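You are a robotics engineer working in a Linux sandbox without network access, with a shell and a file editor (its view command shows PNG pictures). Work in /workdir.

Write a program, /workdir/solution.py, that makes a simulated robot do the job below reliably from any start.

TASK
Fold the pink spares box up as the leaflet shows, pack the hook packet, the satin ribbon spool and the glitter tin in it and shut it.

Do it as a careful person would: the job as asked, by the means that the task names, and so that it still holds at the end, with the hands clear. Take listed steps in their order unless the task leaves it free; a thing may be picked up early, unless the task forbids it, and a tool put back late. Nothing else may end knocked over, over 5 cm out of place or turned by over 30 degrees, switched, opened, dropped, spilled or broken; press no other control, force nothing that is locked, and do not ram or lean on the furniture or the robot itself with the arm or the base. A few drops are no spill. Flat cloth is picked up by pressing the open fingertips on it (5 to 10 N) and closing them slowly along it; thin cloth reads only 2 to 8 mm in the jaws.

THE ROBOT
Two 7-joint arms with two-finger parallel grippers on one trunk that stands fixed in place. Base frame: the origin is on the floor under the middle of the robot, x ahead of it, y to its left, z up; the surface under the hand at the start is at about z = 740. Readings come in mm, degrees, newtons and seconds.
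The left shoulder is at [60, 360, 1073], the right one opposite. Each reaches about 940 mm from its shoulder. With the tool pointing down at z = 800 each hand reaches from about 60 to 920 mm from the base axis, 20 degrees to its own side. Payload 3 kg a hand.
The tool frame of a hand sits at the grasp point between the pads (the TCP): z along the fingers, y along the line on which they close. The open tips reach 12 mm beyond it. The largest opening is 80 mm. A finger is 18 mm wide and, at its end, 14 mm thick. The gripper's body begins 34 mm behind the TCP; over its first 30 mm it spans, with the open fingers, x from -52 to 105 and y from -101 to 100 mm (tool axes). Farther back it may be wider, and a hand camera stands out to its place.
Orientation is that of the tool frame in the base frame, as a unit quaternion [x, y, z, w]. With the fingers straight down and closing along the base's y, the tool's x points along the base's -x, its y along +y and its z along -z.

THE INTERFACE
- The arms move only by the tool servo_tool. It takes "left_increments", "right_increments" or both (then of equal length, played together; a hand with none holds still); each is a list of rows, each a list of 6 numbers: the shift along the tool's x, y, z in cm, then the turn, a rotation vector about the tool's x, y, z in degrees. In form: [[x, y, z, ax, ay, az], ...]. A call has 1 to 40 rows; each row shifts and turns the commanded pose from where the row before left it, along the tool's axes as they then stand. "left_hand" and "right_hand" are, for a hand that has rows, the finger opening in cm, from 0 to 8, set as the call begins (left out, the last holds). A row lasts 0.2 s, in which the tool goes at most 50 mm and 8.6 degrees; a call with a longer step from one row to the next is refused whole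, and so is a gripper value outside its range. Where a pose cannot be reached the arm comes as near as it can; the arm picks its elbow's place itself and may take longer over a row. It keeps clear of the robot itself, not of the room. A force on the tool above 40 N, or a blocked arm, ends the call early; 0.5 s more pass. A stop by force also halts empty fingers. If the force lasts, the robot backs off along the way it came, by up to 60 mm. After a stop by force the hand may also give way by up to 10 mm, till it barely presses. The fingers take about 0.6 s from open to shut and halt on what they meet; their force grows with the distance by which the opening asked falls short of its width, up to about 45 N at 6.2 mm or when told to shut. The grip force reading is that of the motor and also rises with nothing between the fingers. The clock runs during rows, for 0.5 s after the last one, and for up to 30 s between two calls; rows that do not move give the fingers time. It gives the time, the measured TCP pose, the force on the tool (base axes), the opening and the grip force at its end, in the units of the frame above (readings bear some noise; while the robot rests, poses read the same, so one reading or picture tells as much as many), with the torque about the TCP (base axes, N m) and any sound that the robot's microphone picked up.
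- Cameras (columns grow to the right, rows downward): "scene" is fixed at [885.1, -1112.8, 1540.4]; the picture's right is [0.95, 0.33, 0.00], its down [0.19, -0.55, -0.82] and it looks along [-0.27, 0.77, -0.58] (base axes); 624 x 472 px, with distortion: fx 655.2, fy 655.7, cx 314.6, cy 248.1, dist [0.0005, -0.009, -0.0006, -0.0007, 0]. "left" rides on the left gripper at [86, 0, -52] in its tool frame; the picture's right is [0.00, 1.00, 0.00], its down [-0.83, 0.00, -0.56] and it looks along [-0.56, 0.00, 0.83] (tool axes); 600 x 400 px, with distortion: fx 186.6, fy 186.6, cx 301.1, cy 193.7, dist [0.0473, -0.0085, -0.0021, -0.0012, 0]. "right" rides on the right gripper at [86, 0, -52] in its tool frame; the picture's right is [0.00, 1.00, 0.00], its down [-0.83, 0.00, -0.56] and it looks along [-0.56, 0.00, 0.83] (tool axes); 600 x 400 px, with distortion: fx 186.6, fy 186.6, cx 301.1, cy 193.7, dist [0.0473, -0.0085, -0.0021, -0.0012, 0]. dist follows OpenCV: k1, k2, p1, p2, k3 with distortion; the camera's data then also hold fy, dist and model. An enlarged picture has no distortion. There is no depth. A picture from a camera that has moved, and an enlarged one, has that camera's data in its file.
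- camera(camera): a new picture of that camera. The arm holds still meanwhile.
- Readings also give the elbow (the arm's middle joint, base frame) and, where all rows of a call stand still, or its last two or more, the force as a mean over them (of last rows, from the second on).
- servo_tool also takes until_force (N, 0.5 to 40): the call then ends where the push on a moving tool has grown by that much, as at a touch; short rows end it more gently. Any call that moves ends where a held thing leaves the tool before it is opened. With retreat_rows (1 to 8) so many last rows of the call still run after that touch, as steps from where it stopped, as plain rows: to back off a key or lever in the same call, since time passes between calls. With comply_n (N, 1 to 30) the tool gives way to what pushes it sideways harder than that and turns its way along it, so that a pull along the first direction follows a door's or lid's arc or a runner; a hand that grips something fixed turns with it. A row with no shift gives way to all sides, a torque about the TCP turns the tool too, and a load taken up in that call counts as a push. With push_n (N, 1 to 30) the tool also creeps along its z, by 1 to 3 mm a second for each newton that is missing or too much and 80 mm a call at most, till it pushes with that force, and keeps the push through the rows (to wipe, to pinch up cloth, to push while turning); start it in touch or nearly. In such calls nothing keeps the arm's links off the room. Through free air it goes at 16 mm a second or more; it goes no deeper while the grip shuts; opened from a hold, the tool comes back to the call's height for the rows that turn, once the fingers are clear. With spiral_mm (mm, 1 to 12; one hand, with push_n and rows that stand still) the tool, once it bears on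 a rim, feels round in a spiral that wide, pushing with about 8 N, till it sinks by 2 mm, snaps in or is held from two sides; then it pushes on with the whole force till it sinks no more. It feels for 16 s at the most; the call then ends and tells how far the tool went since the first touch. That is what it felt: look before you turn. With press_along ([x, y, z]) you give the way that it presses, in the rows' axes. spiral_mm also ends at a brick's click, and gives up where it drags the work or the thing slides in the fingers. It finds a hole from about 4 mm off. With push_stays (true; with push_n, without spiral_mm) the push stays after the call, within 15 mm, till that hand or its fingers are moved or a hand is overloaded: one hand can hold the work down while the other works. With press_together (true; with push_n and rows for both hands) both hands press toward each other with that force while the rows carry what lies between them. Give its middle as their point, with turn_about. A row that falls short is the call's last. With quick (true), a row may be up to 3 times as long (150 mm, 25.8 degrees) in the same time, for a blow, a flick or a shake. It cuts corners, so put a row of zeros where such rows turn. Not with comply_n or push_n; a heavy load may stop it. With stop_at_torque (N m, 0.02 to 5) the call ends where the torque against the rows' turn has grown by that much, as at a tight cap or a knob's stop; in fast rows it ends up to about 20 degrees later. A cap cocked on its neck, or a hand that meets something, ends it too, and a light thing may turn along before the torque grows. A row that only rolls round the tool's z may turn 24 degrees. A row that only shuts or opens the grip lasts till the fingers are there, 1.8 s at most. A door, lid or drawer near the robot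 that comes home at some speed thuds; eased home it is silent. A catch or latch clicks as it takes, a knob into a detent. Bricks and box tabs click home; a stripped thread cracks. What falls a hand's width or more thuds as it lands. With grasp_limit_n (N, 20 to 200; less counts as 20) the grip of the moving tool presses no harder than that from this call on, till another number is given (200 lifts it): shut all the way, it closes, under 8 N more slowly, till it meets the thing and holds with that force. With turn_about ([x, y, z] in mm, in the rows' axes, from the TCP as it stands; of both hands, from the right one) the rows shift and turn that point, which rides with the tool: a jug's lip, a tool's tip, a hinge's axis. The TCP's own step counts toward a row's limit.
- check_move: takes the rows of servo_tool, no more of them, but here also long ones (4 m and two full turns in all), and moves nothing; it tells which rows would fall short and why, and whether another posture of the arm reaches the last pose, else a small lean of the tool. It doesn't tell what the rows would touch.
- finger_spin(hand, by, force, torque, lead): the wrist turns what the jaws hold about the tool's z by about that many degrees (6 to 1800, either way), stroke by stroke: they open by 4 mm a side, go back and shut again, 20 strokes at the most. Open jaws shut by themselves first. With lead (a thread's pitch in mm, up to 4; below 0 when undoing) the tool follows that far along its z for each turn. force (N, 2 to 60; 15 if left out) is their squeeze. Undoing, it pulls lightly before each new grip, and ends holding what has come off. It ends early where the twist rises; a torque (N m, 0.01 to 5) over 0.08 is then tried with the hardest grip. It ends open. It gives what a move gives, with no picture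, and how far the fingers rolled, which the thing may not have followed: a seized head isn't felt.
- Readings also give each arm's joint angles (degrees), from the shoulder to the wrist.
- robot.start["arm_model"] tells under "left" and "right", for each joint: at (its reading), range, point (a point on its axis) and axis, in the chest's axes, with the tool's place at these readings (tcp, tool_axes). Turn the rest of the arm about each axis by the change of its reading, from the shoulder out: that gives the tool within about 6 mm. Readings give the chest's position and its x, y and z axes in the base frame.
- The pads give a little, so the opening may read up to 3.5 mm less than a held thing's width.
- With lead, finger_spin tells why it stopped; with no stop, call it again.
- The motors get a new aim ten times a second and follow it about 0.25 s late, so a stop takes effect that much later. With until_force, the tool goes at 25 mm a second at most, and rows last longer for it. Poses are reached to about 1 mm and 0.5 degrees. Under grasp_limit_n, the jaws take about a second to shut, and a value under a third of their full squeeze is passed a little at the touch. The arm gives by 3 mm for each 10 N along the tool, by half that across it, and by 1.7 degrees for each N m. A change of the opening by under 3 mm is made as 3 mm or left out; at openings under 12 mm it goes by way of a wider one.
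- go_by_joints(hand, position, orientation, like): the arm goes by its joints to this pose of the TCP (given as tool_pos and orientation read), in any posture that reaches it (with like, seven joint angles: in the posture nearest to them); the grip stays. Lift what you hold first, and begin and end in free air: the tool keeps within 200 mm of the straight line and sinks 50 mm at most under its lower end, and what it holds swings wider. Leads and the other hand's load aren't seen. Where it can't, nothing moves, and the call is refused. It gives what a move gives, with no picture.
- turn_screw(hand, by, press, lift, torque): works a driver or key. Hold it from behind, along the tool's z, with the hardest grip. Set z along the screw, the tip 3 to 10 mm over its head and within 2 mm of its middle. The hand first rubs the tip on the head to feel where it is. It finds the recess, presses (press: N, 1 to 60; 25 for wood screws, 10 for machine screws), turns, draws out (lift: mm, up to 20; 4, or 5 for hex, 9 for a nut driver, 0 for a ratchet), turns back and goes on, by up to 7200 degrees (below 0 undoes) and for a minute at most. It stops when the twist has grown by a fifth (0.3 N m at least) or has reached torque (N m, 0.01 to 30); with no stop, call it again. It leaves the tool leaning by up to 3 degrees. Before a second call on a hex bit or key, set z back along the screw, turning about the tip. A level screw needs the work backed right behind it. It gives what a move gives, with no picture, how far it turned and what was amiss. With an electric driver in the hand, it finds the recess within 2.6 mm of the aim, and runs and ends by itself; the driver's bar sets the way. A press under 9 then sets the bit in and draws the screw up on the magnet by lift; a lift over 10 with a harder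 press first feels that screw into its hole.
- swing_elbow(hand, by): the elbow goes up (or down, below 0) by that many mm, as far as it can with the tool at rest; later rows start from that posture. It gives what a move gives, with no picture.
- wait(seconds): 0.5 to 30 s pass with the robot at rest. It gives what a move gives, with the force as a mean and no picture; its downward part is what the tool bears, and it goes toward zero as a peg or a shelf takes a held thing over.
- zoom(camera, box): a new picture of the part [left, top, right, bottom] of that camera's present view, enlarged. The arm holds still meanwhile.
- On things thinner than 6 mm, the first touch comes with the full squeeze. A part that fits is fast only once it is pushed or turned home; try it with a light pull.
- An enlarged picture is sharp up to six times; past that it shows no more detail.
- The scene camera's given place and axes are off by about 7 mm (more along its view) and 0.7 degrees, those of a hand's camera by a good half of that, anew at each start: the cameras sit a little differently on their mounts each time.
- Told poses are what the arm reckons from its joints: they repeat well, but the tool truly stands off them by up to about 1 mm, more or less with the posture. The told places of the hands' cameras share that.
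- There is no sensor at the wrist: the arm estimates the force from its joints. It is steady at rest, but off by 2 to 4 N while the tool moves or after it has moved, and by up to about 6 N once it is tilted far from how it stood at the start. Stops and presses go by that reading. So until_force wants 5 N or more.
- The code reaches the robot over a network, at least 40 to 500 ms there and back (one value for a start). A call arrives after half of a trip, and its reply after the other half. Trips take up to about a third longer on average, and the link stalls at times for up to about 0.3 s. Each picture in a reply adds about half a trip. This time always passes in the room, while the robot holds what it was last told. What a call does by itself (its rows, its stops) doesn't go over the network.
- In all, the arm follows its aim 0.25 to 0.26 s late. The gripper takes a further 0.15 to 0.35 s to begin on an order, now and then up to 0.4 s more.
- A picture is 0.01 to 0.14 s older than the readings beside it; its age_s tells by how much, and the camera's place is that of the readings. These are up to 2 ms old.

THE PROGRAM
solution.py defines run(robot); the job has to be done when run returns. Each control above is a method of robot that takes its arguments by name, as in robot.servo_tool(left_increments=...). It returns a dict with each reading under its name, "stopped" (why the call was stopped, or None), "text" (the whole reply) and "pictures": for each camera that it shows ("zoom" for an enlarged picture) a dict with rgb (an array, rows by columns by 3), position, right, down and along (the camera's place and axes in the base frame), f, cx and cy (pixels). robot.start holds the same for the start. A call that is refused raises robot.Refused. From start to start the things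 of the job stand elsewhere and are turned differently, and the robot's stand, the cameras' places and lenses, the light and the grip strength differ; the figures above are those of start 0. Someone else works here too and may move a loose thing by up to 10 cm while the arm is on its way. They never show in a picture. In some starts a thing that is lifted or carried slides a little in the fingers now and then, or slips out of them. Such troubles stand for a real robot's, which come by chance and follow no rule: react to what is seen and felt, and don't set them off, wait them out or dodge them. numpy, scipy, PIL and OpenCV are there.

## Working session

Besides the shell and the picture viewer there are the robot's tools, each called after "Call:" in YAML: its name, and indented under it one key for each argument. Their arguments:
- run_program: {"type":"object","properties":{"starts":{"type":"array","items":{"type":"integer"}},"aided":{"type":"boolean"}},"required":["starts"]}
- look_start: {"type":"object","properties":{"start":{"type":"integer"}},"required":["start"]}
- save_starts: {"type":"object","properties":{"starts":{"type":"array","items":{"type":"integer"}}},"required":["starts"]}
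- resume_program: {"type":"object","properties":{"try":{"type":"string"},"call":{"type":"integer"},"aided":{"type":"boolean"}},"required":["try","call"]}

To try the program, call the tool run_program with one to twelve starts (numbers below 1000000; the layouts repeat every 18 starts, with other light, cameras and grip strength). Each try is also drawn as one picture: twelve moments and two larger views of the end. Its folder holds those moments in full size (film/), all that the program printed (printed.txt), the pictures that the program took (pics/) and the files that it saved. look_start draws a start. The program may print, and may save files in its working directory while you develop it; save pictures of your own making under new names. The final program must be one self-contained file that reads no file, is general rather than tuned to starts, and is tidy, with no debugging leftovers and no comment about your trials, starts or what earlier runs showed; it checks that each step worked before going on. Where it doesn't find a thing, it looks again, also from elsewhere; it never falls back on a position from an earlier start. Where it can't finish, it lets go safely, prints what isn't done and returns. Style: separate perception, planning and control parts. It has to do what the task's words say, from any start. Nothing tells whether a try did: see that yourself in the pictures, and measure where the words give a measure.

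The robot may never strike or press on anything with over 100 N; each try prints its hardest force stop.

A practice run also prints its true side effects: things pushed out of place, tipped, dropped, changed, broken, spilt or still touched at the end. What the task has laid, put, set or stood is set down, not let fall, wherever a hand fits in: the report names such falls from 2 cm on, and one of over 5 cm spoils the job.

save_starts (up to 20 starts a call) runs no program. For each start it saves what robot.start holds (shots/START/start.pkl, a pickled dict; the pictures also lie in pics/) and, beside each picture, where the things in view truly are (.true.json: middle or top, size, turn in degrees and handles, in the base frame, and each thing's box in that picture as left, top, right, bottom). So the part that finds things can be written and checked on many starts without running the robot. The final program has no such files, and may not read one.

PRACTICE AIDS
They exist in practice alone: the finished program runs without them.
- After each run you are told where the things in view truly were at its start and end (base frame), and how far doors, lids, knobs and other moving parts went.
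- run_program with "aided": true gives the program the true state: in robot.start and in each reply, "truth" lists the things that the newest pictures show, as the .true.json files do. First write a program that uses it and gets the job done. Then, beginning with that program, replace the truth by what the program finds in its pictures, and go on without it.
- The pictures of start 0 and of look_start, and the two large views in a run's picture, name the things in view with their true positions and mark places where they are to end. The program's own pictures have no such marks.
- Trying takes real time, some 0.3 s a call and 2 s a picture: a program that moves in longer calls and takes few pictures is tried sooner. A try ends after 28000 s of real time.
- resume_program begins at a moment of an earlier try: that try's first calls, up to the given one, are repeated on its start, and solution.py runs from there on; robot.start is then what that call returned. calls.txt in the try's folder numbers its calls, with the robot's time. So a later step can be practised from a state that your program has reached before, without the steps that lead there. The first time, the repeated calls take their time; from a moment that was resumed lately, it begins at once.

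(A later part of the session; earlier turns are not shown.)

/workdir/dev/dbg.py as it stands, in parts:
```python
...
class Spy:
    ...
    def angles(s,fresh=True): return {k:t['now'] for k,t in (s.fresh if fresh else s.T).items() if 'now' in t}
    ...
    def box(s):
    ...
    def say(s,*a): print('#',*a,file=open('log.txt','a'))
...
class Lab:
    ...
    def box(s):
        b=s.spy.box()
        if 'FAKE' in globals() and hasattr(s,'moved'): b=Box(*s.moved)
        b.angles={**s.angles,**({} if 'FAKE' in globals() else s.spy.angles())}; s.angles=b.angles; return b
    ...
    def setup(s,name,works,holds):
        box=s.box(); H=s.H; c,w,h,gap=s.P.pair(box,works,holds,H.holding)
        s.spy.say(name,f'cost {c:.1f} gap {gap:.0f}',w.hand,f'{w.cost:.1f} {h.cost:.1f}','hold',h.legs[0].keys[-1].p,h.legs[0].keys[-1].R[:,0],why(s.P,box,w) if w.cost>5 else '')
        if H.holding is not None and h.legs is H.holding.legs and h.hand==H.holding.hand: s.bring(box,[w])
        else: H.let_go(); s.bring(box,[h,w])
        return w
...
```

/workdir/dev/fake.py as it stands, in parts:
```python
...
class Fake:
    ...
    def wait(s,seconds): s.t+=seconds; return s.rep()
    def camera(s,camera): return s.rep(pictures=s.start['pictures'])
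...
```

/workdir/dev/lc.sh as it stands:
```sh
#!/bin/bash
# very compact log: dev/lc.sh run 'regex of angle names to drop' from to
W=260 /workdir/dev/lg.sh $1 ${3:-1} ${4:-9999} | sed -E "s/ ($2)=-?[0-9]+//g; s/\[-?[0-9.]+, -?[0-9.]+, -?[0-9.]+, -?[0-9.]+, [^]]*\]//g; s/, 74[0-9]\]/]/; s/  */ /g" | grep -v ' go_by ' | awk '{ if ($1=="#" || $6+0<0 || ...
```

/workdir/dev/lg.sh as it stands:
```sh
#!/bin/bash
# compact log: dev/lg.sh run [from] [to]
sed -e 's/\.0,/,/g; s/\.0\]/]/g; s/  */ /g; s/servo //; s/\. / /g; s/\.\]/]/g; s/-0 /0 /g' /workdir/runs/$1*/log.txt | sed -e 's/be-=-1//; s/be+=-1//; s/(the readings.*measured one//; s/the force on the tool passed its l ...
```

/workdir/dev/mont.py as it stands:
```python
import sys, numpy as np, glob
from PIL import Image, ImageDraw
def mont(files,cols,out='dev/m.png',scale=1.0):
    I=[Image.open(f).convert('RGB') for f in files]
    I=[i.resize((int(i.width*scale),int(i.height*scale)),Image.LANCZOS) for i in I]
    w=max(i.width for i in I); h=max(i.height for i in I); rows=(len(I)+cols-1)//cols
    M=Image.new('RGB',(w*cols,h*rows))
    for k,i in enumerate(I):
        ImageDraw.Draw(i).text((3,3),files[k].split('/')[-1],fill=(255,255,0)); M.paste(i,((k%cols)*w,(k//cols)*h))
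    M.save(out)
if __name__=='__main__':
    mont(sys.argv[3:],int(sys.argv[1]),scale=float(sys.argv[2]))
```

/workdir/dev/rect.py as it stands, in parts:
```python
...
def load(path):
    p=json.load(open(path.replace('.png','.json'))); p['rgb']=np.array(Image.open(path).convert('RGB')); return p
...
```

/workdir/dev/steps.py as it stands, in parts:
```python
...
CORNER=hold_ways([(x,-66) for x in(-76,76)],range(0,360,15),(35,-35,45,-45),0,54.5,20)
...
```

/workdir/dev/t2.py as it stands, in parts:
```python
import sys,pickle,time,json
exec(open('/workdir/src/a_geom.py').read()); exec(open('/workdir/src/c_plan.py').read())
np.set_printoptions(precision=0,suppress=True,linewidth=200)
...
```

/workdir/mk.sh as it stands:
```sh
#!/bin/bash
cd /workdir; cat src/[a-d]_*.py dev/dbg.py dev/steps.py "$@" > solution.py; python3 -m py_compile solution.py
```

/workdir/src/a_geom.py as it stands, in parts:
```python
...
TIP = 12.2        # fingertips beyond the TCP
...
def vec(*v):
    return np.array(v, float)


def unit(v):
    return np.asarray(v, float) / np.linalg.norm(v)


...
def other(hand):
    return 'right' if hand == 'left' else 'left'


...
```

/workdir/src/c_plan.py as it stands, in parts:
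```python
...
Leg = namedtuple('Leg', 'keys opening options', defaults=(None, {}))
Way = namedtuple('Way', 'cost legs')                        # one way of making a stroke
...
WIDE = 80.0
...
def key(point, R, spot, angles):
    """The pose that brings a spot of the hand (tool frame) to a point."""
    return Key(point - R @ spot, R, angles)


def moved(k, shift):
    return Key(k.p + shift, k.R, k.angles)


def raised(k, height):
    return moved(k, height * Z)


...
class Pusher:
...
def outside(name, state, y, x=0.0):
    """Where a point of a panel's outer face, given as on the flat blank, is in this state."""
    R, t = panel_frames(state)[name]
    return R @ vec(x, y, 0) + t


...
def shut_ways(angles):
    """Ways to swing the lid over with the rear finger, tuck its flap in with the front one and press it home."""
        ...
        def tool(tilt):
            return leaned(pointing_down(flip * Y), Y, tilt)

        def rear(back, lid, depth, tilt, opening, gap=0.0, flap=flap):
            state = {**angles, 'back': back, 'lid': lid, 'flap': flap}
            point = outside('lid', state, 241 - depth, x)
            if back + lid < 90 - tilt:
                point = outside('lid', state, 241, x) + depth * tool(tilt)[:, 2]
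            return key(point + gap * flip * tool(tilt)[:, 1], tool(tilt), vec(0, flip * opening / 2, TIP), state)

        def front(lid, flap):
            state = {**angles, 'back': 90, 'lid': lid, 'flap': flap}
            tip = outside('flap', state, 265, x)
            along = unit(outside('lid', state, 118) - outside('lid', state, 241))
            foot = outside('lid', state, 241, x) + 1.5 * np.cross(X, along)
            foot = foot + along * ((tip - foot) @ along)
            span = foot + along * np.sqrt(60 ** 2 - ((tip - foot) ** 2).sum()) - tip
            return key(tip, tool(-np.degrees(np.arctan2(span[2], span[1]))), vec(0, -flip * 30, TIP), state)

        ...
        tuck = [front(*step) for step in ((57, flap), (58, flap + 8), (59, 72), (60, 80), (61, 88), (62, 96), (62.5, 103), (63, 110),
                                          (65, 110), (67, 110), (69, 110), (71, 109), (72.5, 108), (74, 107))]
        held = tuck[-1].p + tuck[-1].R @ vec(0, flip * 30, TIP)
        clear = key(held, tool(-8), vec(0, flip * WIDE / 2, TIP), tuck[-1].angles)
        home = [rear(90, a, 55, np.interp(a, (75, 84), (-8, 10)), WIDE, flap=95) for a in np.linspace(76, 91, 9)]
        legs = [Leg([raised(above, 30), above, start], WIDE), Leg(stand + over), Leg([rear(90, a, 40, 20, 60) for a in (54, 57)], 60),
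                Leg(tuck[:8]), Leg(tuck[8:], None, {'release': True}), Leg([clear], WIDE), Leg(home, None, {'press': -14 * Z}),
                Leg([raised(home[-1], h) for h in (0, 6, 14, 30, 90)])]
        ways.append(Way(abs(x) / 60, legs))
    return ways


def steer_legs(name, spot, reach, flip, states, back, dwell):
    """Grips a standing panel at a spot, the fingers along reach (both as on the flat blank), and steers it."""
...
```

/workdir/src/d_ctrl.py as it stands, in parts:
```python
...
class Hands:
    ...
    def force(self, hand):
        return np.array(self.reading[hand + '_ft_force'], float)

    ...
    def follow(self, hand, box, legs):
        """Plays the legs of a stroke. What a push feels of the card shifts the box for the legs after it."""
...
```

View /workdir/dev/m.png

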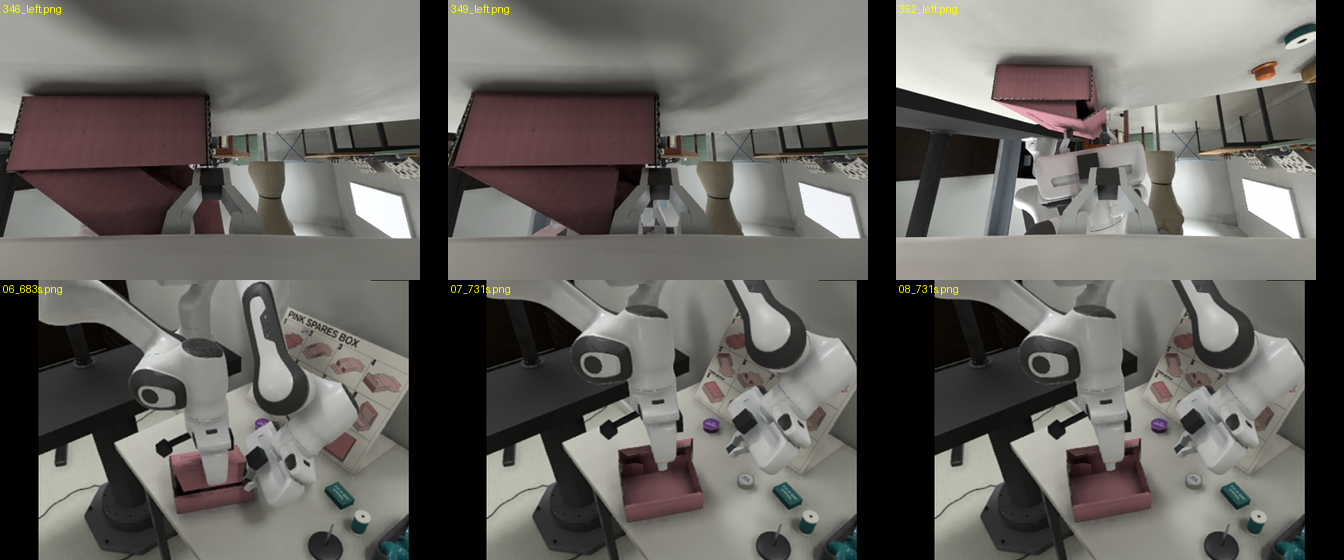

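```bash
cd /workdir
python3 - <<'E'
s=open('src/c_plan.py').read()
a=s.index("        def front(lid, flap):"); b=s.index("        ways.append(Way(abs(x) / 60, legs))\n    return ways\n\n\ndef steer_legs")
s=s[:a]+'''        def front(back, lid, flap):
            state = {**angles, 'back': back, 'lid': lid, 'flap': flap}
            tip = outside('flap', state, 273, x)
            along = unit(outside('lid', state, 118) - outside('lid', state, 241))
            foot = outside('lid', state, 241, x) + np.cross(X, along)
            foot = foot + along * ((tip - foot) @ along)
            span = foot + along * np.sqrt(66 ** 2 - ((tip - foot) ** 2).sum()) - tip
            return key(tip, tool(-np.degrees(np.arctan2(span[2], span[1]))), vec(0, -flip * 33, TIP), state)

        start = rear(back, lid, 11, 46, WIDE, 22)
        above = moved(start, -60 * start.R[:, 2])
        stand = [rear(a, lid, np.interp(a, (45, 90), (11, 20)), np.interp(a, (45, 90), (46, 20)), WIDE) for a in np.linspace(back, 90, 10)]
        over = [rear(90, a, np.interp(a, (5, 50), (20, 38)), 20, WIDE) for a in np.linspace(lid, 58, 15)[1:]]
        tuck = [front(*step) for step in ((90, 60, flap), (89, 61, flap + 8), (87, 63, 70), (86, 65, 80), (85, 66, 90), (85, 67, 99), (85, 68, 107),
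                                          (85, 70, 111), (85, 73, 111), (85, 76, 111), (85, 78.5, 111))]
        held = tuck[-1].p + tuck[-1].R @ vec(0, flip * 33, TIP)
        clear = key(held, tool(-6), vec(0, flip * WIDE / 2, TIP), tuck[-1].angles)
        home = [rear(85, a, 62, np.interp(a, (80, 90), (-6, 10)), WIDE, flap=90) for a in np.linspace(81, 96, 9)]
        legs = [Leg([raised(above, 30), above, start], WIDE), Leg(stand + over), Leg(tuck[:1] * 2, 66), Leg(tuck[1:]), Leg([clear], WIDE),
                Leg(home, None, {'release': True, 'press': -14 * Z}), Leg([raised(home[-1], h) for h in (0, 6, 14, 30, 90)])]
'''+s[b:]
open('src/c_plan.py','w').write(s)
E
sed -i 's/^CORNER=.*/CORNER=hold_ways([(x,-71) for x in(-82,82)],range(0,360,15),(35,-35,45,-45),0,54.5,20)/' dev/steps.py
cat > dev/x15.py <<'E'
def run(robot):
  try:
    L=Lab(robot); L.H.holding=None
    L.angles={'side+':90,'side-':90,'front ear+':90,'front ear-':90,'front':90,'top':90,'inner':90,'back ear+':85,'back ear-':85,'wing+':100,'wing-':90,'flap':47,'back':38}
    if 'FAKE' in globals(): L.moved=(606,35,64)
    A=lambda: dict(L.box().angles)
    w=L.setup('shut',shut_ways(A()),CORNER); box=L.box()
    for i,leg in enumerate(w.legs):
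        if not L.H.follow(w.hand,box,[leg]): L.spy.say('LEG FAILED',i); break
        L.spy.say('leg',i,L.spy.angles().get('back'),L.spy.angles().get('lid'),L.spy.angles().get('flap'),(box.R.T@L.H.force(w.hand)).round())
        if i in(3,4): L.spy.camera(camera=other(w.hand))
    L.H.wait(10); L.spy.camera(camera=w.hand); L.H.wait(20); L.spy.camera(camera=w.hand)
  except SystemExit: pass
E
./mk.sh dev/x15.py && python3 dev/fake.py 1 | grep -v '^# leg' | cut -c1-250; grep -n . runs/054_start1/log.txt | sed -n '15,24p' | cut -c1-90; sed -n '272,282p' runs/054_start1/calls.txt
```

```text
ok 70 s
# shut cost 5.1 gap 33 right 2.1 3.1 hold [ 84.3 -71.   69.5] [ 0.7 -0.  -0.7] 

15:14 652s servo r 10 [403.9  98.4 918.4] F [-2.  1.  0.] w 0.0  | [607.0, 35.0, 742.0] 65
16:# == back 38.1 True
17:# shut cost 104.2 gap 28 right 100.0 4.1 hold [ 78.3 -66.   69.5] [ 0.7 -0.  -0.7] card
18:15 657s servo l 6 [712.5 125.1 906.4] F [ 0.  1. -0.] w 0.0  | [606.0, 35.0, 741.0] 65.
19:16 662s go_by l 0 [ 666.6  162.7 1034.9] F [ 1.  2. -0.] w 0.0  | [606.0, 35.0, 741.0] 
20:17 664s servo l 5 [732.7 149.  902.6] F [2. 2. 0.] w 0.0  | [606.0, 35.0, 741.0] 65.0  
21:18 666s servo l 8 [699.9  77.4 809.2] F [1. 2. 3.] w 0.0  | [606.0, 35.0, 741.0] 65.0  
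22:19 668s servo l 4 [701.2  77.2 808.4] F [-0.  2. 20.] w 0.0  | [606.0, 35.0, 743.0] 66.
23:20 669s servo l 3 [700.4  77.6 808.4] F [ 1.  2. 19.] w 0.0  | [606.0, 35.0, 742.0] 66.
24:21 672s servo r 9 [396.7 130.8 934.6] F [-0.  0. -1.] w 0.0  | [606.0, 35.0, 742.0] 66.
272 642.3 s servo_tool
273 649.0 s wait
274 651.7 s servo_tool
275 657.0 s servo_tool
276 662.4 s go_by_joints
277 664.1 s servo_tool
278 666.4 s servo_tool
279 667.9 s servo_tool
280 669.1 s servo_tool
281 671.7 s servo_tool
282 673.2 s servo_tool
```

Call:
resume_program:
  try: "054_start1"
  call: 275
  aided: true

```text
start 1: the program ran to its end; ended at 734 s after 21 calls; force stops 0; side effects: spares box lid is still touched; picture: runs/055_start1/film.png
truly, at the start (base frame, mm): pink spares box middle [542.0, 85.0, 741.0], turned 68.0 degrees; hook packet middle [822.0, 257.0, 749.0], turned 169.0 degrees; pink spares box inside top [540.0, 85.0, 743.0], turned 68.0 degrees; satin ribbon spool middle [524.0, 282.0, 749.0], turned 26.0 degrees; glitter tin middle [732.0, 210.0, 749.0], turned 6.0 degrees; box leaflet middle [590.0, 434.0, 873.0], turned 0.0 degrees; pink spares box left side middle [500.0, -20.0, 741.0], turned to -0.0 degrees (shut 90.0, open 0.0); pink spares box left front ear middle [586.0, -54.0, 741.0], turned to -0.0 degrees (shut 90.0, open 0.0); pink spares box left back ear middle [415.0, 15.0, 741.0], turned to 0.0 degrees (shut 90.0, open 0.0); pink spares box front wall middle [627.0, 50.0, 741.0], turned to -0.0 degrees (shut 90.0, open 0.0); pink spares box wall top middle [654.0, 39.0, 741.0], turned to -0.0 degrees (shut 90.0, open 0.0); pink spares box inner wall middle [680.0, 29.0, 741.0], turned to -0.0 degrees (shut 90.0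, open 0.0); pink spares box back wall middle [456.0, 119.0, 741.0], turned to -0.0 degrees (shut 90.0, open 0.0); pink spares box left lid wing middle [335.0, 59.0, 741.0], turned to 0.0 degrees (shut 90.0, open 0.0); pink spares box lid middle [375.0, 151.0, 741.0], turned to -0.0 degrees (shut 90.0, open 0.0); pink spares box right side middle [583.0, 189.0, 741.0], turned to -0.0 degrees (shut 90.0, open 0.0)
truly, at the end (base frame, mm): pink spares box middle [675.0, 4.0, 741.0], turned 65.0 degrees; hook packet middle [822.0, 257.0, 749.0], turned 169.0 degrees; pink spares box inside top [674.0, 5.0, 743.0], turned 65.0 degrees; satin ribbon spool middle [524.0, 282.0, 749.0], turned 26.0 degrees; glitter tin middle [732.0, 210.0, 749.0], turned 6.0 degrees; pink spares box lid flap middle [621.0, 30.0, 913.0], turned to 56.3 degrees (shut 90.0, open 0.0); pink spares box lid middle [595.0, 41.0, 843.0], turned to 45.0 degrees (shut 90.0, open 0.0); pink spares box right lid wing middle [646.0, 105.0, 844.0], turned to 98.7 degrees (shut 90.0, open 0.0); pink spares box left lid wing middle [578.0, -41.0, 844.0], turned to 89.3 degrees (shut 90.0, open 0.0); pink spares box back wall middle [601.0, 39.0, 762.0], turned to 53.3 degrees (shut 90.0, open 0.0); pink spares box right side middle [712.0, 83.0, 767.0], turned to 89.0 degrees (shut 90.0, open 0.0); pink spares box left back ear middle [592.0, -21.0, 768.0], turned to 86.6 degrees (shut 90.0, open 0.0); pink spares box right back ear middle [641.0, 85.0, 767.0], turned to 86.6 degrees (shut 90.0, open 0.0); pink spares box wall top middle [733.0, -22.0, 793.0], turned to 85.0 degrees (shut 90.0, open 0.0); pink spares box left side middle [639.0, -75.0, 767.0], turned to 89.0 degrees (shut 90.0, open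 0.0); pink spares box inner wall middle [730.0, -21.0, 768.0], turned to 94.2 degrees (shut 90.0, open 0.0)
truly, parts that move: pink spares box left side turns from 90 (shut) to 0 (open) degrees: -0 at the start, -0 to 89.1 on the way, 89 at the end; pink spares box left front ear turns from 90 (shut) to 0 (open) degrees: -0 at the start, -0 to -0 on the way, -0 at the end; pink spares box left back ear turns from 90 (shut) to 0 (open) degrees: 0 at the start, 0 to 89.3 on the way, 86.6 at the end; pink spares box front wall turns from 90 (shut) to 0 (open) degrees: -0 at the start, -0 to 90.4 on the way, 89.5 at the end; pink spares box wall top turns from 90 (shut) to 0 (open) degrees: -0 at the start, -0 to 86.5 on the way, 85 at the end; pink spares box inner wall turns from 90 (shut) to 0 (open) degrees: -0 at the start, -0 to 94.2 on the way, 94.2 at the end; pink spares box back wall turns from 90 (shut) to 0 (open) degrees: -0 at the start, -0 to 90.5 on the way, 53.3 at the end; pink spares box left lid wing turns from 90 (shut) to 0 (open) degrees: 0 at the start, 0 to 89.5 on the way, 89.3 at the end
```

```bash
cd /workdir && dev/lc.sh 055_start1 'fe.|side.|top|inner|front' | tail -42; sed -n '8,22p' runs/055_start1/log.txt | cut -c1-220 | sed -E 's/ (fe.|side.|top|inner|front)=-?[0-9]+//g'; python3 dev/mont.py 3 0.7 $(ls runs/055_start1/pics/*.png | tail -4 | head -3) runs/055_start1/film/0[6-8]*
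```

```text
# shut cost 4.8 gap 28 right 1.7 3.1 hold [ 84.3 -71 69.5] [ 0.7 0 -0.7] 
3 670s l 8 [705.6 82 809.4] F [2 3 2] w 0.0 | [606, 35] 65.0 back=37 be+=85 flap=47 lid=1 wing+=100 wing-=90
4 672s l 4 [707.2 81.6 806.9] F [-1 2 18] w 0.0 | [606, 35] 65.0 2 back=37 be+=85 flap=47 lid=1 wing+=100 wing-=90
5 673s l 3 [706.2 82.2 806.9] F [0 2 19] w 0.0 | [606, 35] 65.0 1 back=37 be+=85 flap=47 lid=1 wing+=100 wing-=90
# leg 0 36.8 1.1 47.0 [ 0 1 -0]
# leg 1 90.5 55.9 46.9 [0 0 2]
9 685s r 3 [640.6 19.9 854.6] F [-1 2 2] w 66.0 | [607, 34] 66.0 back=90 be+=90 flap=51 lid=58 wing+=100 wing-=90
# leg 2 90.5 58.0 50.9 [1 2 1]
10 687s r 10 [623 27.4 816.7] F [ 2 -1 4] w 66.3 | [607, 36] 65.0 back=86 be-=89 flap=108 lid=76 wing+=99 wing-=89
# leg 3 85.7 75.7 108.0 [0 -2 4]
12 689s r 1 [627.8 25.3 819.6] F [-2 0 1] w 80.1 | [607, 35] 65.0 back=86 be-=89 flap=94 lid=75 wing+=99 wing-=89
# leg 4 86.4 74.7 94.4 [-1 1 1]
15 694s r 9 [632 26 829.2] F [-10 -4 32] w 80.1 | [615, 35] 66.0 back=86 be-=89 flap=91 lid=75 wing+=99 wing-=89
16 699s r 22 [632 26 830.3] F [-3 2 14] w 80.1 | [615, 35] 66.0 back=86 be-=89 flap=91 lid=75 wing+=99 wing-=89
# leg 5 85.6 75.0 90.9 [ 1 4 14]
# leg 6 53.3 45.0 56.4 [0 1 -1]
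7 677s servo r 4 [430.1 115.2 861.3] F [-0.  1. -0.] w 80.1  | [607.0, 35.0, 742.0] 65.0  back=37 be+=85 be-=85 flap=47 lid=1 wing+=100 wing-=90
# leg 0 36.8 1.1 47.0 [ 0.  1. -0.]
8 683s servo r 24 [641.1  19.1 865.9] F [-0.  0.  2.] w 79.8  | [607.0, 34.0, 742.0] 66.0  back=90 be+=90 flap=47 lid=56 wing+=100 wing-=90
# leg 1 90.5 55.9 46.9 [0. 0. 2.]
9 685s servo r 3 [640.6  19.9 854.6] F [-1.  2.  2.] w 66.0  | [607.0, 34.0, 742.0] 66.0  back=90 be+=90 flap=51 lid=58 wing+=100 wing-=90
# leg 2 90.5 58.0 50.9 [1. 2. 1.]
10 687s servo r 10 [623.   27.4 816.7] F [ 2. -1.  4.] w 66.3  | [607.0, 36.0, 742.0] 65.0  back=86 be-=89 flap=108 lid=76 wing+=99 wing-=89
# leg 3 85.7 75.7 108.0 [-0. -2.  4.]
12 689s servo r 1 [627.8  25.3 819.6] F [-2. -0.  1.] w 80.1  | [607.0, 35.0, 742.0] 65.0  back=86 be-=89 flap=94 lid=75 wing+=99 wing-=89
# leg 4 86.4 74.7 94.4 [-1.  1.  1.]
14 691s servo l 6 [736.2 154.8 890.5] F [1. 1. 1.] w 0.0  | [608.0, 36.0, 741.0] 66.0  back=86 be-=89 flap=91 lid=75 wing+=99 wing-=89
15 694s servo r 9 [632.   26.  829.2] F [-10.  -4.  32.] w 80.1  | [615.0, 35.0, 741.0] 66.0  back=86 be-=89 flap=91 lid=75 wing+=99 wing-=89
16 699s servo r 22 [632.   26.  830.3] F [-3.  2. 14.] w 80.1  | [615.0, 35.0, 741.0] 66.0  back=86 be-=89 flap=91 lid=75 wing+=99 wing-=89
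# leg 5 85.6 75.0 90.9 [ 1.  4. 14.]
17 702s servo r 6 [632.5  23.3 899.2] F [-1.  0. -1.] w 80.1  | [675.0, 4.0, 741.0] 65.0  back=53 be+=87 be-=87 flap=56 lid=45 wing+=99 wing-=89
```

View /workdir/dev/m.png

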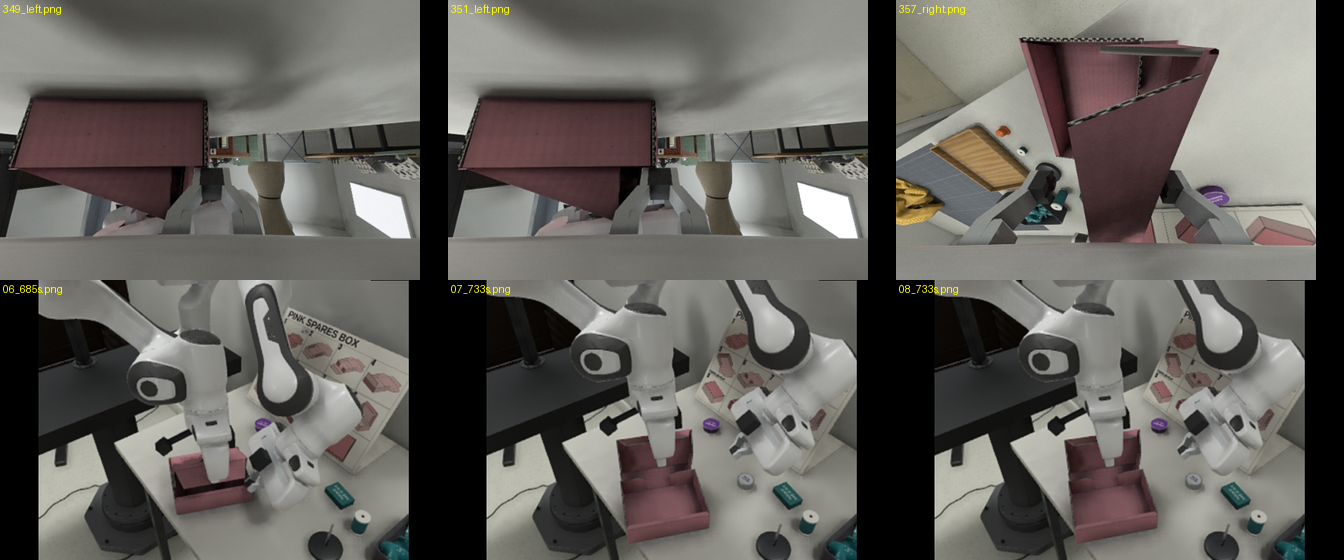

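```bash
cd /workdir
python3 - <<'E'
s=open('src/c_plan.py').read()
s=s.replace("def front(back, lid, flap):","def front(back, lid, flap, radius=32):").replace("outside('flap', state, 273, x)","outside('flap', state, 241 + radius, x)")
s=s.replace("(85, 76, 111), (85, 78.5, 111))]","(85, 76, 111, 30), (85, 79, 110, 25), (85, 82, 106, 20), (85, 85, 95, 14))]")
s=s.replace("clear = key(held, tool(-6),","clear = key(held, tool(0),").replace("np.interp(a, (80, 90), (-6, 10)), WIDE, flap=90) for a in np.linspace(81, 96, 9)","np.interp(a, (86, 92), (0, 10)), WIDE, flap=90) for a in np.linspace(87, 96, 6)")
open('src/c_plan.py','w').write(s)
E
./mk.sh dev/x15.py && python3 dev/fake.py 1 | grep -v '^# leg' | cut -c1-250
```

```text
ok 72 s
# shut cost 5.9 gap 39 right 2.4 3.5 hold [ 81.6 -70.9  69.7] [ 0.8 -0.2 -0.6] 
```

Call:
resume_program:
  try: "054_start1"
  call: 275
  aided: true

```text
start 1: the program ran to its end; ended at 732 s after 21 calls; force stops 0; side effects: none; picture: runs/056_start1/film.png
truly, at the start (base frame, mm): pink spares box middle [542.0, 85.0, 741.0], turned 68.0 degrees; hook packet middle [822.0, 257.0, 749.0], turned 169.0 degrees; pink spares box inside top [540.0, 85.0, 743.0], turned 68.0 degrees; satin ribbon spool middle [524.0, 282.0, 749.0], turned 26.0 degrees; glitter tin middle [732.0, 210.0, 749.0], turned 6.0 degrees; box leaflet middle [590.0, 434.0, 873.0], turned 0.0 degrees; pink spares box left side middle [500.0, -20.0, 741.0], turned to -0.0 degrees (shut 90.0, open 0.0); pink spares box left front ear middle [586.0, -54.0, 741.0], turned to -0.0 degrees (shut 90.0, open 0.0); pink spares box left back ear middle [415.0, 15.0, 741.0], turned to 0.0 degrees (shut 90.0, open 0.0); pink spares box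 front wall middle [627.0, 50.0, 741.0], turned to -0.0 degrees (shut 90.0, open 0.0); pink spares box wall top middle [654.0, 39.0, 741.0], turned to -0.0 degrees (shut 90.0, open 0.0); pink spares box inner wall middle [680.0, 29.0, 741.0], turned to -0.0 degrees (shut 90.0, open 0.0); pink spares box back wall middle [456.0, 119.0, 741.0], turned to -0.0 degrees (shut 90.0, open 0.0); pink spares box left lid wing middle [335.0, 59.0, 741.0], turned to 0.0 degrees (shut 90.0, open 0.0); pink spares box lid middle [375.0, 151.0, 741.0], turned to -0.0 degrees (shut 90.0, open 0.0); pink spares box right side middle [583.0, 189.0, 741.0], turned to -0.0 degrees (shut 90.0, open 0.0)
truly, at the end (base frame, mm): pink spares box middle [608.0, 32.0, 741.0], turned 67.0 degrees; hook packet middle [822.0, 257.0, 749.0], turned 169.0 degrees; satin ribbon spool middle [524.0, 282.0, 749.0], turned 26.0 degrees; glitter tin middle [732.0, 210.0, 749.0], turned 6.0 degrees; pink spares box wall top middle [666.0, 7.0, 793.0], turned to 84.6 degrees (shut 90.0, open 0.0); pink spares box lid middle [601.0, 35.0, 789.0], turned to 95.3 degrees (shut 90.0, open 0.0); pink spares box inner wall middle [663.0, 9.0, 768.0], turned to 94.6 degrees (shut 90.0, open 0.0); pink spares box lid flap middle [659.0, 11.0, 765.0], turned to 84.3 degrees (shut 90.0, open 0.0); pink spares box front wall middle [669.0, 6.0, 767.0], turned to 89.5 degrees (shut 90.0, open 0.0); pink spares box left lid wing middle [571.0, -41.0, 770.0], turned to 89.4 degrees (shut 90.0, open 0.0); pink spares box left side middle [574.0, -47.0, 767.0], turned to 89.8 degrees (shut 90.0, open 0.0); pink spares box right front ear middle [689.0, 60.0, 767.0], turned to 89.6 degrees (shut 90.0, open 0.0);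 pink spares box back wall middle [546.0, 59.0, 767.0], turned to 87.7 degrees (shut 90.0, open 0.0); pink spares box left back ear middle [527.0, 4.0, 767.0], turned to 89.6 degrees (shut 90.0, open 0.0); pink spares box right lid wing middle [634.0, 107.0, 770.0], turned to 98.5 degrees (shut 90.0, open 0.0); pink spares box right side middle [642.0, 112.0, 767.0], turned to 89.8 degrees (shut 90.0, open 0.0)
truly, parts that move: pink spares box left side turns from 90 (shut) to 0 (open) degrees: -0 at the start, -0 to 89.8 on the way, 89.8 at the end; pink spares box left front ear turns from 90 (shut) to 0 (open) degrees: -0 at the start, -0 to 89.6 on the way, 89.6 at the end; pink spares box left back ear turns from 90 (shut) to 0 (open) degrees: 0 at the start, 0 to 89.7 on the way, 89.6 at the end; pink spares box front wall turns from 90 (shut) to 0 (open) degrees: -0 at the start, -0 to 89.5 on the way, 89.5 at the end; pink spares box wall top turns from 90 (shut) to 0 (open) degrees: -0 at the start, -0 to 85.1 on the way, 84.6 at the end; pink spares box inner wall turns from 90 (shut) to 0 (open) degrees: -0 at the start, -0 to 94.6 on the way, 94.6 at the end; pink spares box back wall turns from 90 (shut) to 0 (open) degrees: -0 at the start, -0 to 87.7 on the way, 87.7 at the end; pink spares box left lid wing turns from 90 (shut) to 0 (open) degrees: 0 at the start, 0 to 89.5 on the way, 89.4 at the end
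```

```bash
cd /workdir && sed -n '9,30p' runs/056_start1/log.txt | cut -c1-260 | sed -E 's/ (fe.|side.|top|inner|front)=-?[0-9]+//g'; python3 dev/mont.py 2 0.9 $(ls runs/056_start1/pics/*.png | tail -1) runs/056_start1/film/11*
```

```text
# leg 0 None 1.1 47.0 [-0.  2. -0.]
8 682s servo r 24 [632.4   0.8 865.3] F [-1.  0.  1.] w 80.1  | [607.0, 33.0, 742.0] 67.0  flap=38 lid=56 wing+=100 wing-=90
# leg 1 None 55.6 37.7 [0. 1. 1.]
9 684s servo r 3 [632.2   1.3 854.4] F [-1. -1.  1.] w 66.0  | [608.0, 33.0, 742.0] 67.0  flap=54 lid=58 wing+=100 wing-=90
# leg 2 None 57.5 54.0 [-1.  1.  1.]
10 687s servo r 12 [616.6   9.3 816.7] F [-1.  2.  4.] w 67.6  | [607.0, 33.0, 741.0] 66.0  flap=104 lid=78 wing+=99 wing-=90
# leg 3 None 77.8 104.2 [1. 2. 4.]
12 689s servo r 1 [622.1   6.4 818.6] F [-2.  1.  3.] w 80.1  | [607.0, 33.0, 741.0] 67.0  flap=95 lid=79 wing+=99 wing-=90
# leg 4 None 78.9 95.0 [-0.  2.  3.]
14 691s servo l 6 [742.1 130.  900.5] F [ 1. -0.  1.] w 0.0  | [608.0, 32.0, 741.0] 67.0  back=86 flap=94 lid=80 wing+=99 wing-=90
15 693s servo r 6 [623.8   5.8 814.5] F [-1.  2.  5.] w 79.6  | [609.0, 32.0, 741.0] 67.0  back=88 be-=90 flap=88 lid=92 wing-=89
16 698s servo r 22 [624.1   6.1 810.8] F [-1.  0. 14.] w 79.0  | [609.0, 33.0, 741.0] 67.0  back=88 be-=90 flap=84 lid=95 wing-=89
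# leg 5 87.7 95.3 84.3 [-0.  1. 14.]
17 700s servo r 6 [623.5   5.4 899.7] F [-1. -1. -1.] w 79.6  | [608.0, 32.0, 741.0] 67.0  back=88 be-=90 flap=84 lid=95 wing-=89
# leg 6 87.7 95.3 84.3 [-1.  0. -1.]
18 711s wait r 0 [623.5   5.6 899.5] F [-0. -1. -1.] w 79.6  | [608.0, 32.0, 741.0] 67.0  back=88 be-=90 flap=84 lid=95 wing-=89
20 732s wait r 0 [623.5   5.6 899.5] F [-0. -1. -1.] w 79.6  | [608.0, 32.0, 741.0] 67.0  back=88 be-=90 flap=84 lid=95 wing+=98 wing-=89
```

View /workdir/dev/m.png

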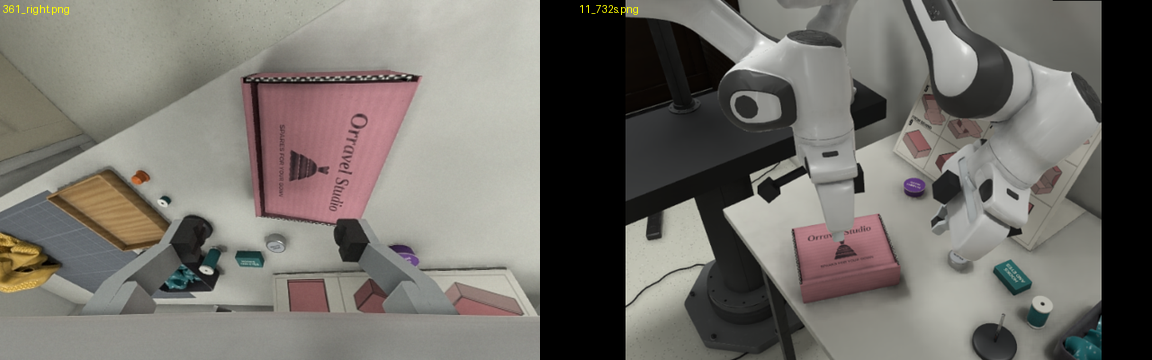

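```bash
cd /workdir
cp src/c_plan.py dev/c_plan_v4.py; python3 - <<'E'
import json,glob,collections
for n in range(18):
    T={}
    for f in glob.glob(f'shots/{n}/pics/*.true.json'):
        for t in json.load(open(f))['things']: T[t['name']]=t
    print(n,T['pink spares box'].get('centre'),[(k,[round(v) for v in t.get('centre',t.get('top'))],[round(v) for v in t['size']]) for k,t in T.items() if 'spares box' not in k and k not in('hook packet','satin ribbon spool','glitter tin','box leaflet')])
print(json.dumps(T['hook packet']),json.dumps(T['glitter tin']))
E
```

```text
0 [589.0, -237.0, 741.0] []
1 [542.0, 85.0, 741.0] []
2 [530.0, -121.0, 741.0] [('orange reel cap', [700, -439, 749], [24, 24, 18]), ('teal bobbin', [742, -396, 746], [21, 20, 12]), ('reel holder', [792, -325, 783], [70, 70, 86])]
3 [546.0, -200.0, 741.0] []
4 [534.0, -218.0, 741.0] [('orange reel cap', [700, -509, 749], [24, 24, 18]), ('teal bobbin', [742, -467, 746], [21, 20, 12])]
5 [528.0, 190.0, 741.0] []
6 [585.0, -196.0, 741.0] [('orange reel cap', [700, -439, 749], [24, 24, 18]), ('teal bobbin', [742, -396, 746], [21, 20, 12])]
7 [673.0, -58.0, 741.0] []
8 [607.0, -263.0, 741.0] []
9 [591.0, -152.0, 741.0] []
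10 [592.0, -163.0, 741.0] []
11 [656.0, -163.0, 741.0] []
12 [577.0, -263.0, 741.0] []
13 [622.0, -192.0, 741.0] []
14 [461.0, -176.0, 741.0] []
15 [591.0, -201.0, 741.0] [('orange reel cap', [700, -439, 749], [24, 24, 18]), ('teal bobbin', [742, -396, 746], [21, 20, 12]), ('reel holder', [792, -325, 783], [70, 70, 86])]
16 [641.0, -159.0, 741.0] []
17 [614.0, -117.0, 741.0] []
{"name": "hook packet", "centre": [867.0, -83.0, 749.0], "size": [60.0, 38.0, 18.0], "yaw": -98.0, "tilt": 0, "foot_top_z": [740.0, 758.0], "box": [146, 226, 186, 247]} {"name": "glitter tin", "centre": [777.0, 10.0, 749.0], "size": [41.0, 41.0, 18.0], "yaw": -103.0, "tilt": 0, "foot_top_z": [740.0, 758.0], "box": [184, 192, 211, 214]}
```

View /workdir/dev/maps.png

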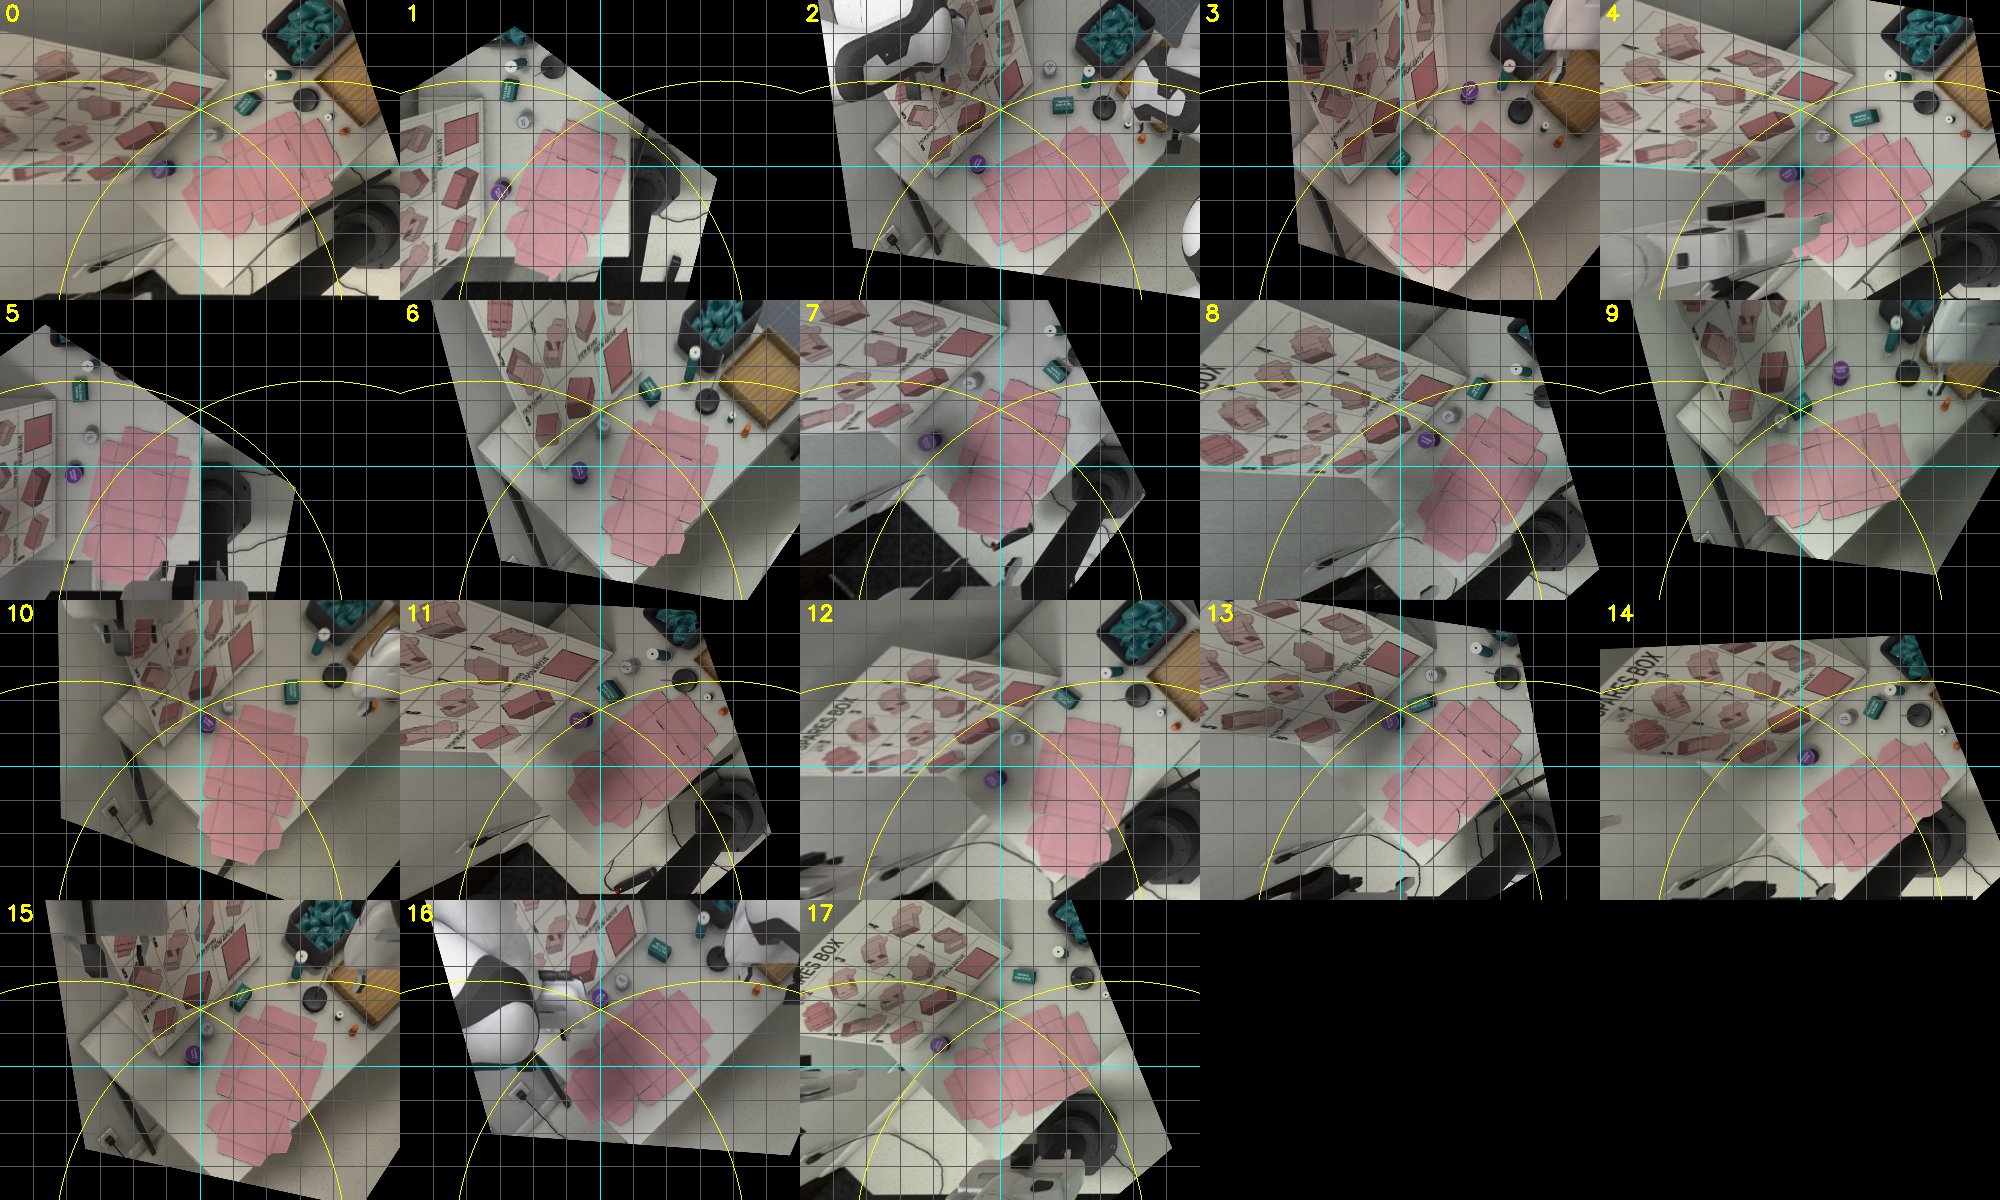

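```bash
cd /workdir && python3 dev/mont.py 4 0.62 $(for n in 0 1 2 7 11 14; do echo shots/$n/pics/000_left.png shots/$n/pics/000_right.png; done); python3 - <<'E'
import pickle,numpy as np
for n in range(18):
    s=pickle.load(open(f'shots/{n}/start.pkl','rb')); print(n,s['left_tool_pos'],s['right_tool_pos'],s['left_orientation'],s['right_orientation'])
p=s['pictures']['left']; print({k:v for k,v in p.items() if k!='rgb'}, p['rgb'].dtype)
E
```

```text
0 [590.9, 147.6, 1032.3] [481.9, -314.4, 1071.9] [0.0, 1.0, 0.0, 0.0] [0.0, 1.0, 0.0, 0.0]
1 [548.7, 399.1, 1064.9] [518.5, -61.6, 1004.4] [0.0, 1.0, 0.0, 0.0] [0.0, 1.0, 0.0, 0.0]
2 [594.5, 146.0, 1074.9] [543.5, -387.1, 996.4] [0.0, 1.0, 0.0, 0.0] [0.001, 1.0, 0.0, 0.0]
3 [556.8, 143.3, 1005.6] [455.7, -288.3, 1050.2] [0.0, 1.0, 0.0, 0.0] [0.0, 1.0, 0.0, 0.0]
4 [481.9, 57.1, 1009.3] [557.0, -419.5, 1019.3] [0.001, 1.0, 0.0, 0.0] [0.0, 1.0, 0.0, 0.0]
5 [358.2, 474.0, 1081.0] [578.3, 0.9, 1048.1] [0.0, 1.0, -0.001, -0.001] [0.0, 1.0, 0.0, 0.0]
6 [490.5, 150.3, 1081.2] [531.5, -412.7, 1069.7] [0.0, 1.0, 0.0, 0.0] [0.001, 1.0, 0.0, 0.0]
7 [516.8, 241.6, 1038.1] [601.7, -237.8, 989.6] [0.0, 1.0, 0.0, 0.0] [0.001, 1.0, 0.001, -0.001]
8 [408.8, 36.1, 1076.8] [453.2, -332.4, 990.9] [0.0, 1.0, 0.0, 0.0] [0.0, 1.0, 0.0, 0.0]
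9 [609.5, 214.4, 1077.8] [498.1, -314.0, 974.0] [0.0, 1.0, 0.0, 0.0] [0.0, 1.0, 0.0, 0.001]
10 [663.6, 153.3, 1028.8] [487.4, -304.1, 1074.2] [0.0, 1.0, 0.0, 0.0] [0.0, 1.0, 0.0, 0.0]
11 [522.4, 137.6, 996.3] [431.4, -289.6, 1002.4] [0.001, 1.0, 0.0, -0.001] [0.001, 1.0, 0.001, 0.0]
12 [483.4, 40.8, 973.7] [388.7, -382.1, 991.5] [0.0, 1.0, 0.0, 0.0] [-0.001, 1.0, -0.001, 0.0]
13 [576.0, 171.8, 1054.3] [446.3, -268.0, 998.9] [0.0, 1.0, 0.0, 0.0] [0.0, 1.0, 0.0, 0.0]
14 [560.6, 146.3, 995.5] [486.5, -352.8, 1080.4] [0.0, 1.0, 0.0, 0.0] [0.0, 1.0, 0.0, 0.0]
15 [534.9, 141.9, 1059.7] [550.8, -347.4, 1002.5] [-0.001, 1.0, -0.001, 0.0] [0.0, 1.0, 0.0, 0.0]
16 [480.5, 69.1, 1040.7] [561.7, -355.0, 1073.2] [0.0, 1.0, 0.0, 0.0] [0.0, 1.0, 0.0, 0.0]
17 [649.9, 204.2, 976.6] [489.6, -251.7, 1002.9] [0.0, 1.0, 0.0, 0.0] [0.0, 1.0, 0.0, 0.0]
{'position': array([ 564.2,  204.4, 1028.9]), 'right': array([-2.e-04,  1.e+00,  6.e-04]), 'down': array([ 8.260e-01, -1.000e-04,  5.638e-01]), 'along': array([ 5.638e-01,  7.000e-04, -8.260e-01]), 'f': 186.6, 'cx': 301.1, 'cy': 193.7, 'fy': 186.6, 'dist': array([ 0.0473, -0.0085, -0.0021, -0.0012,  0.    ]), 'model': 'radial', 'age_s': 0.046} uint8
```

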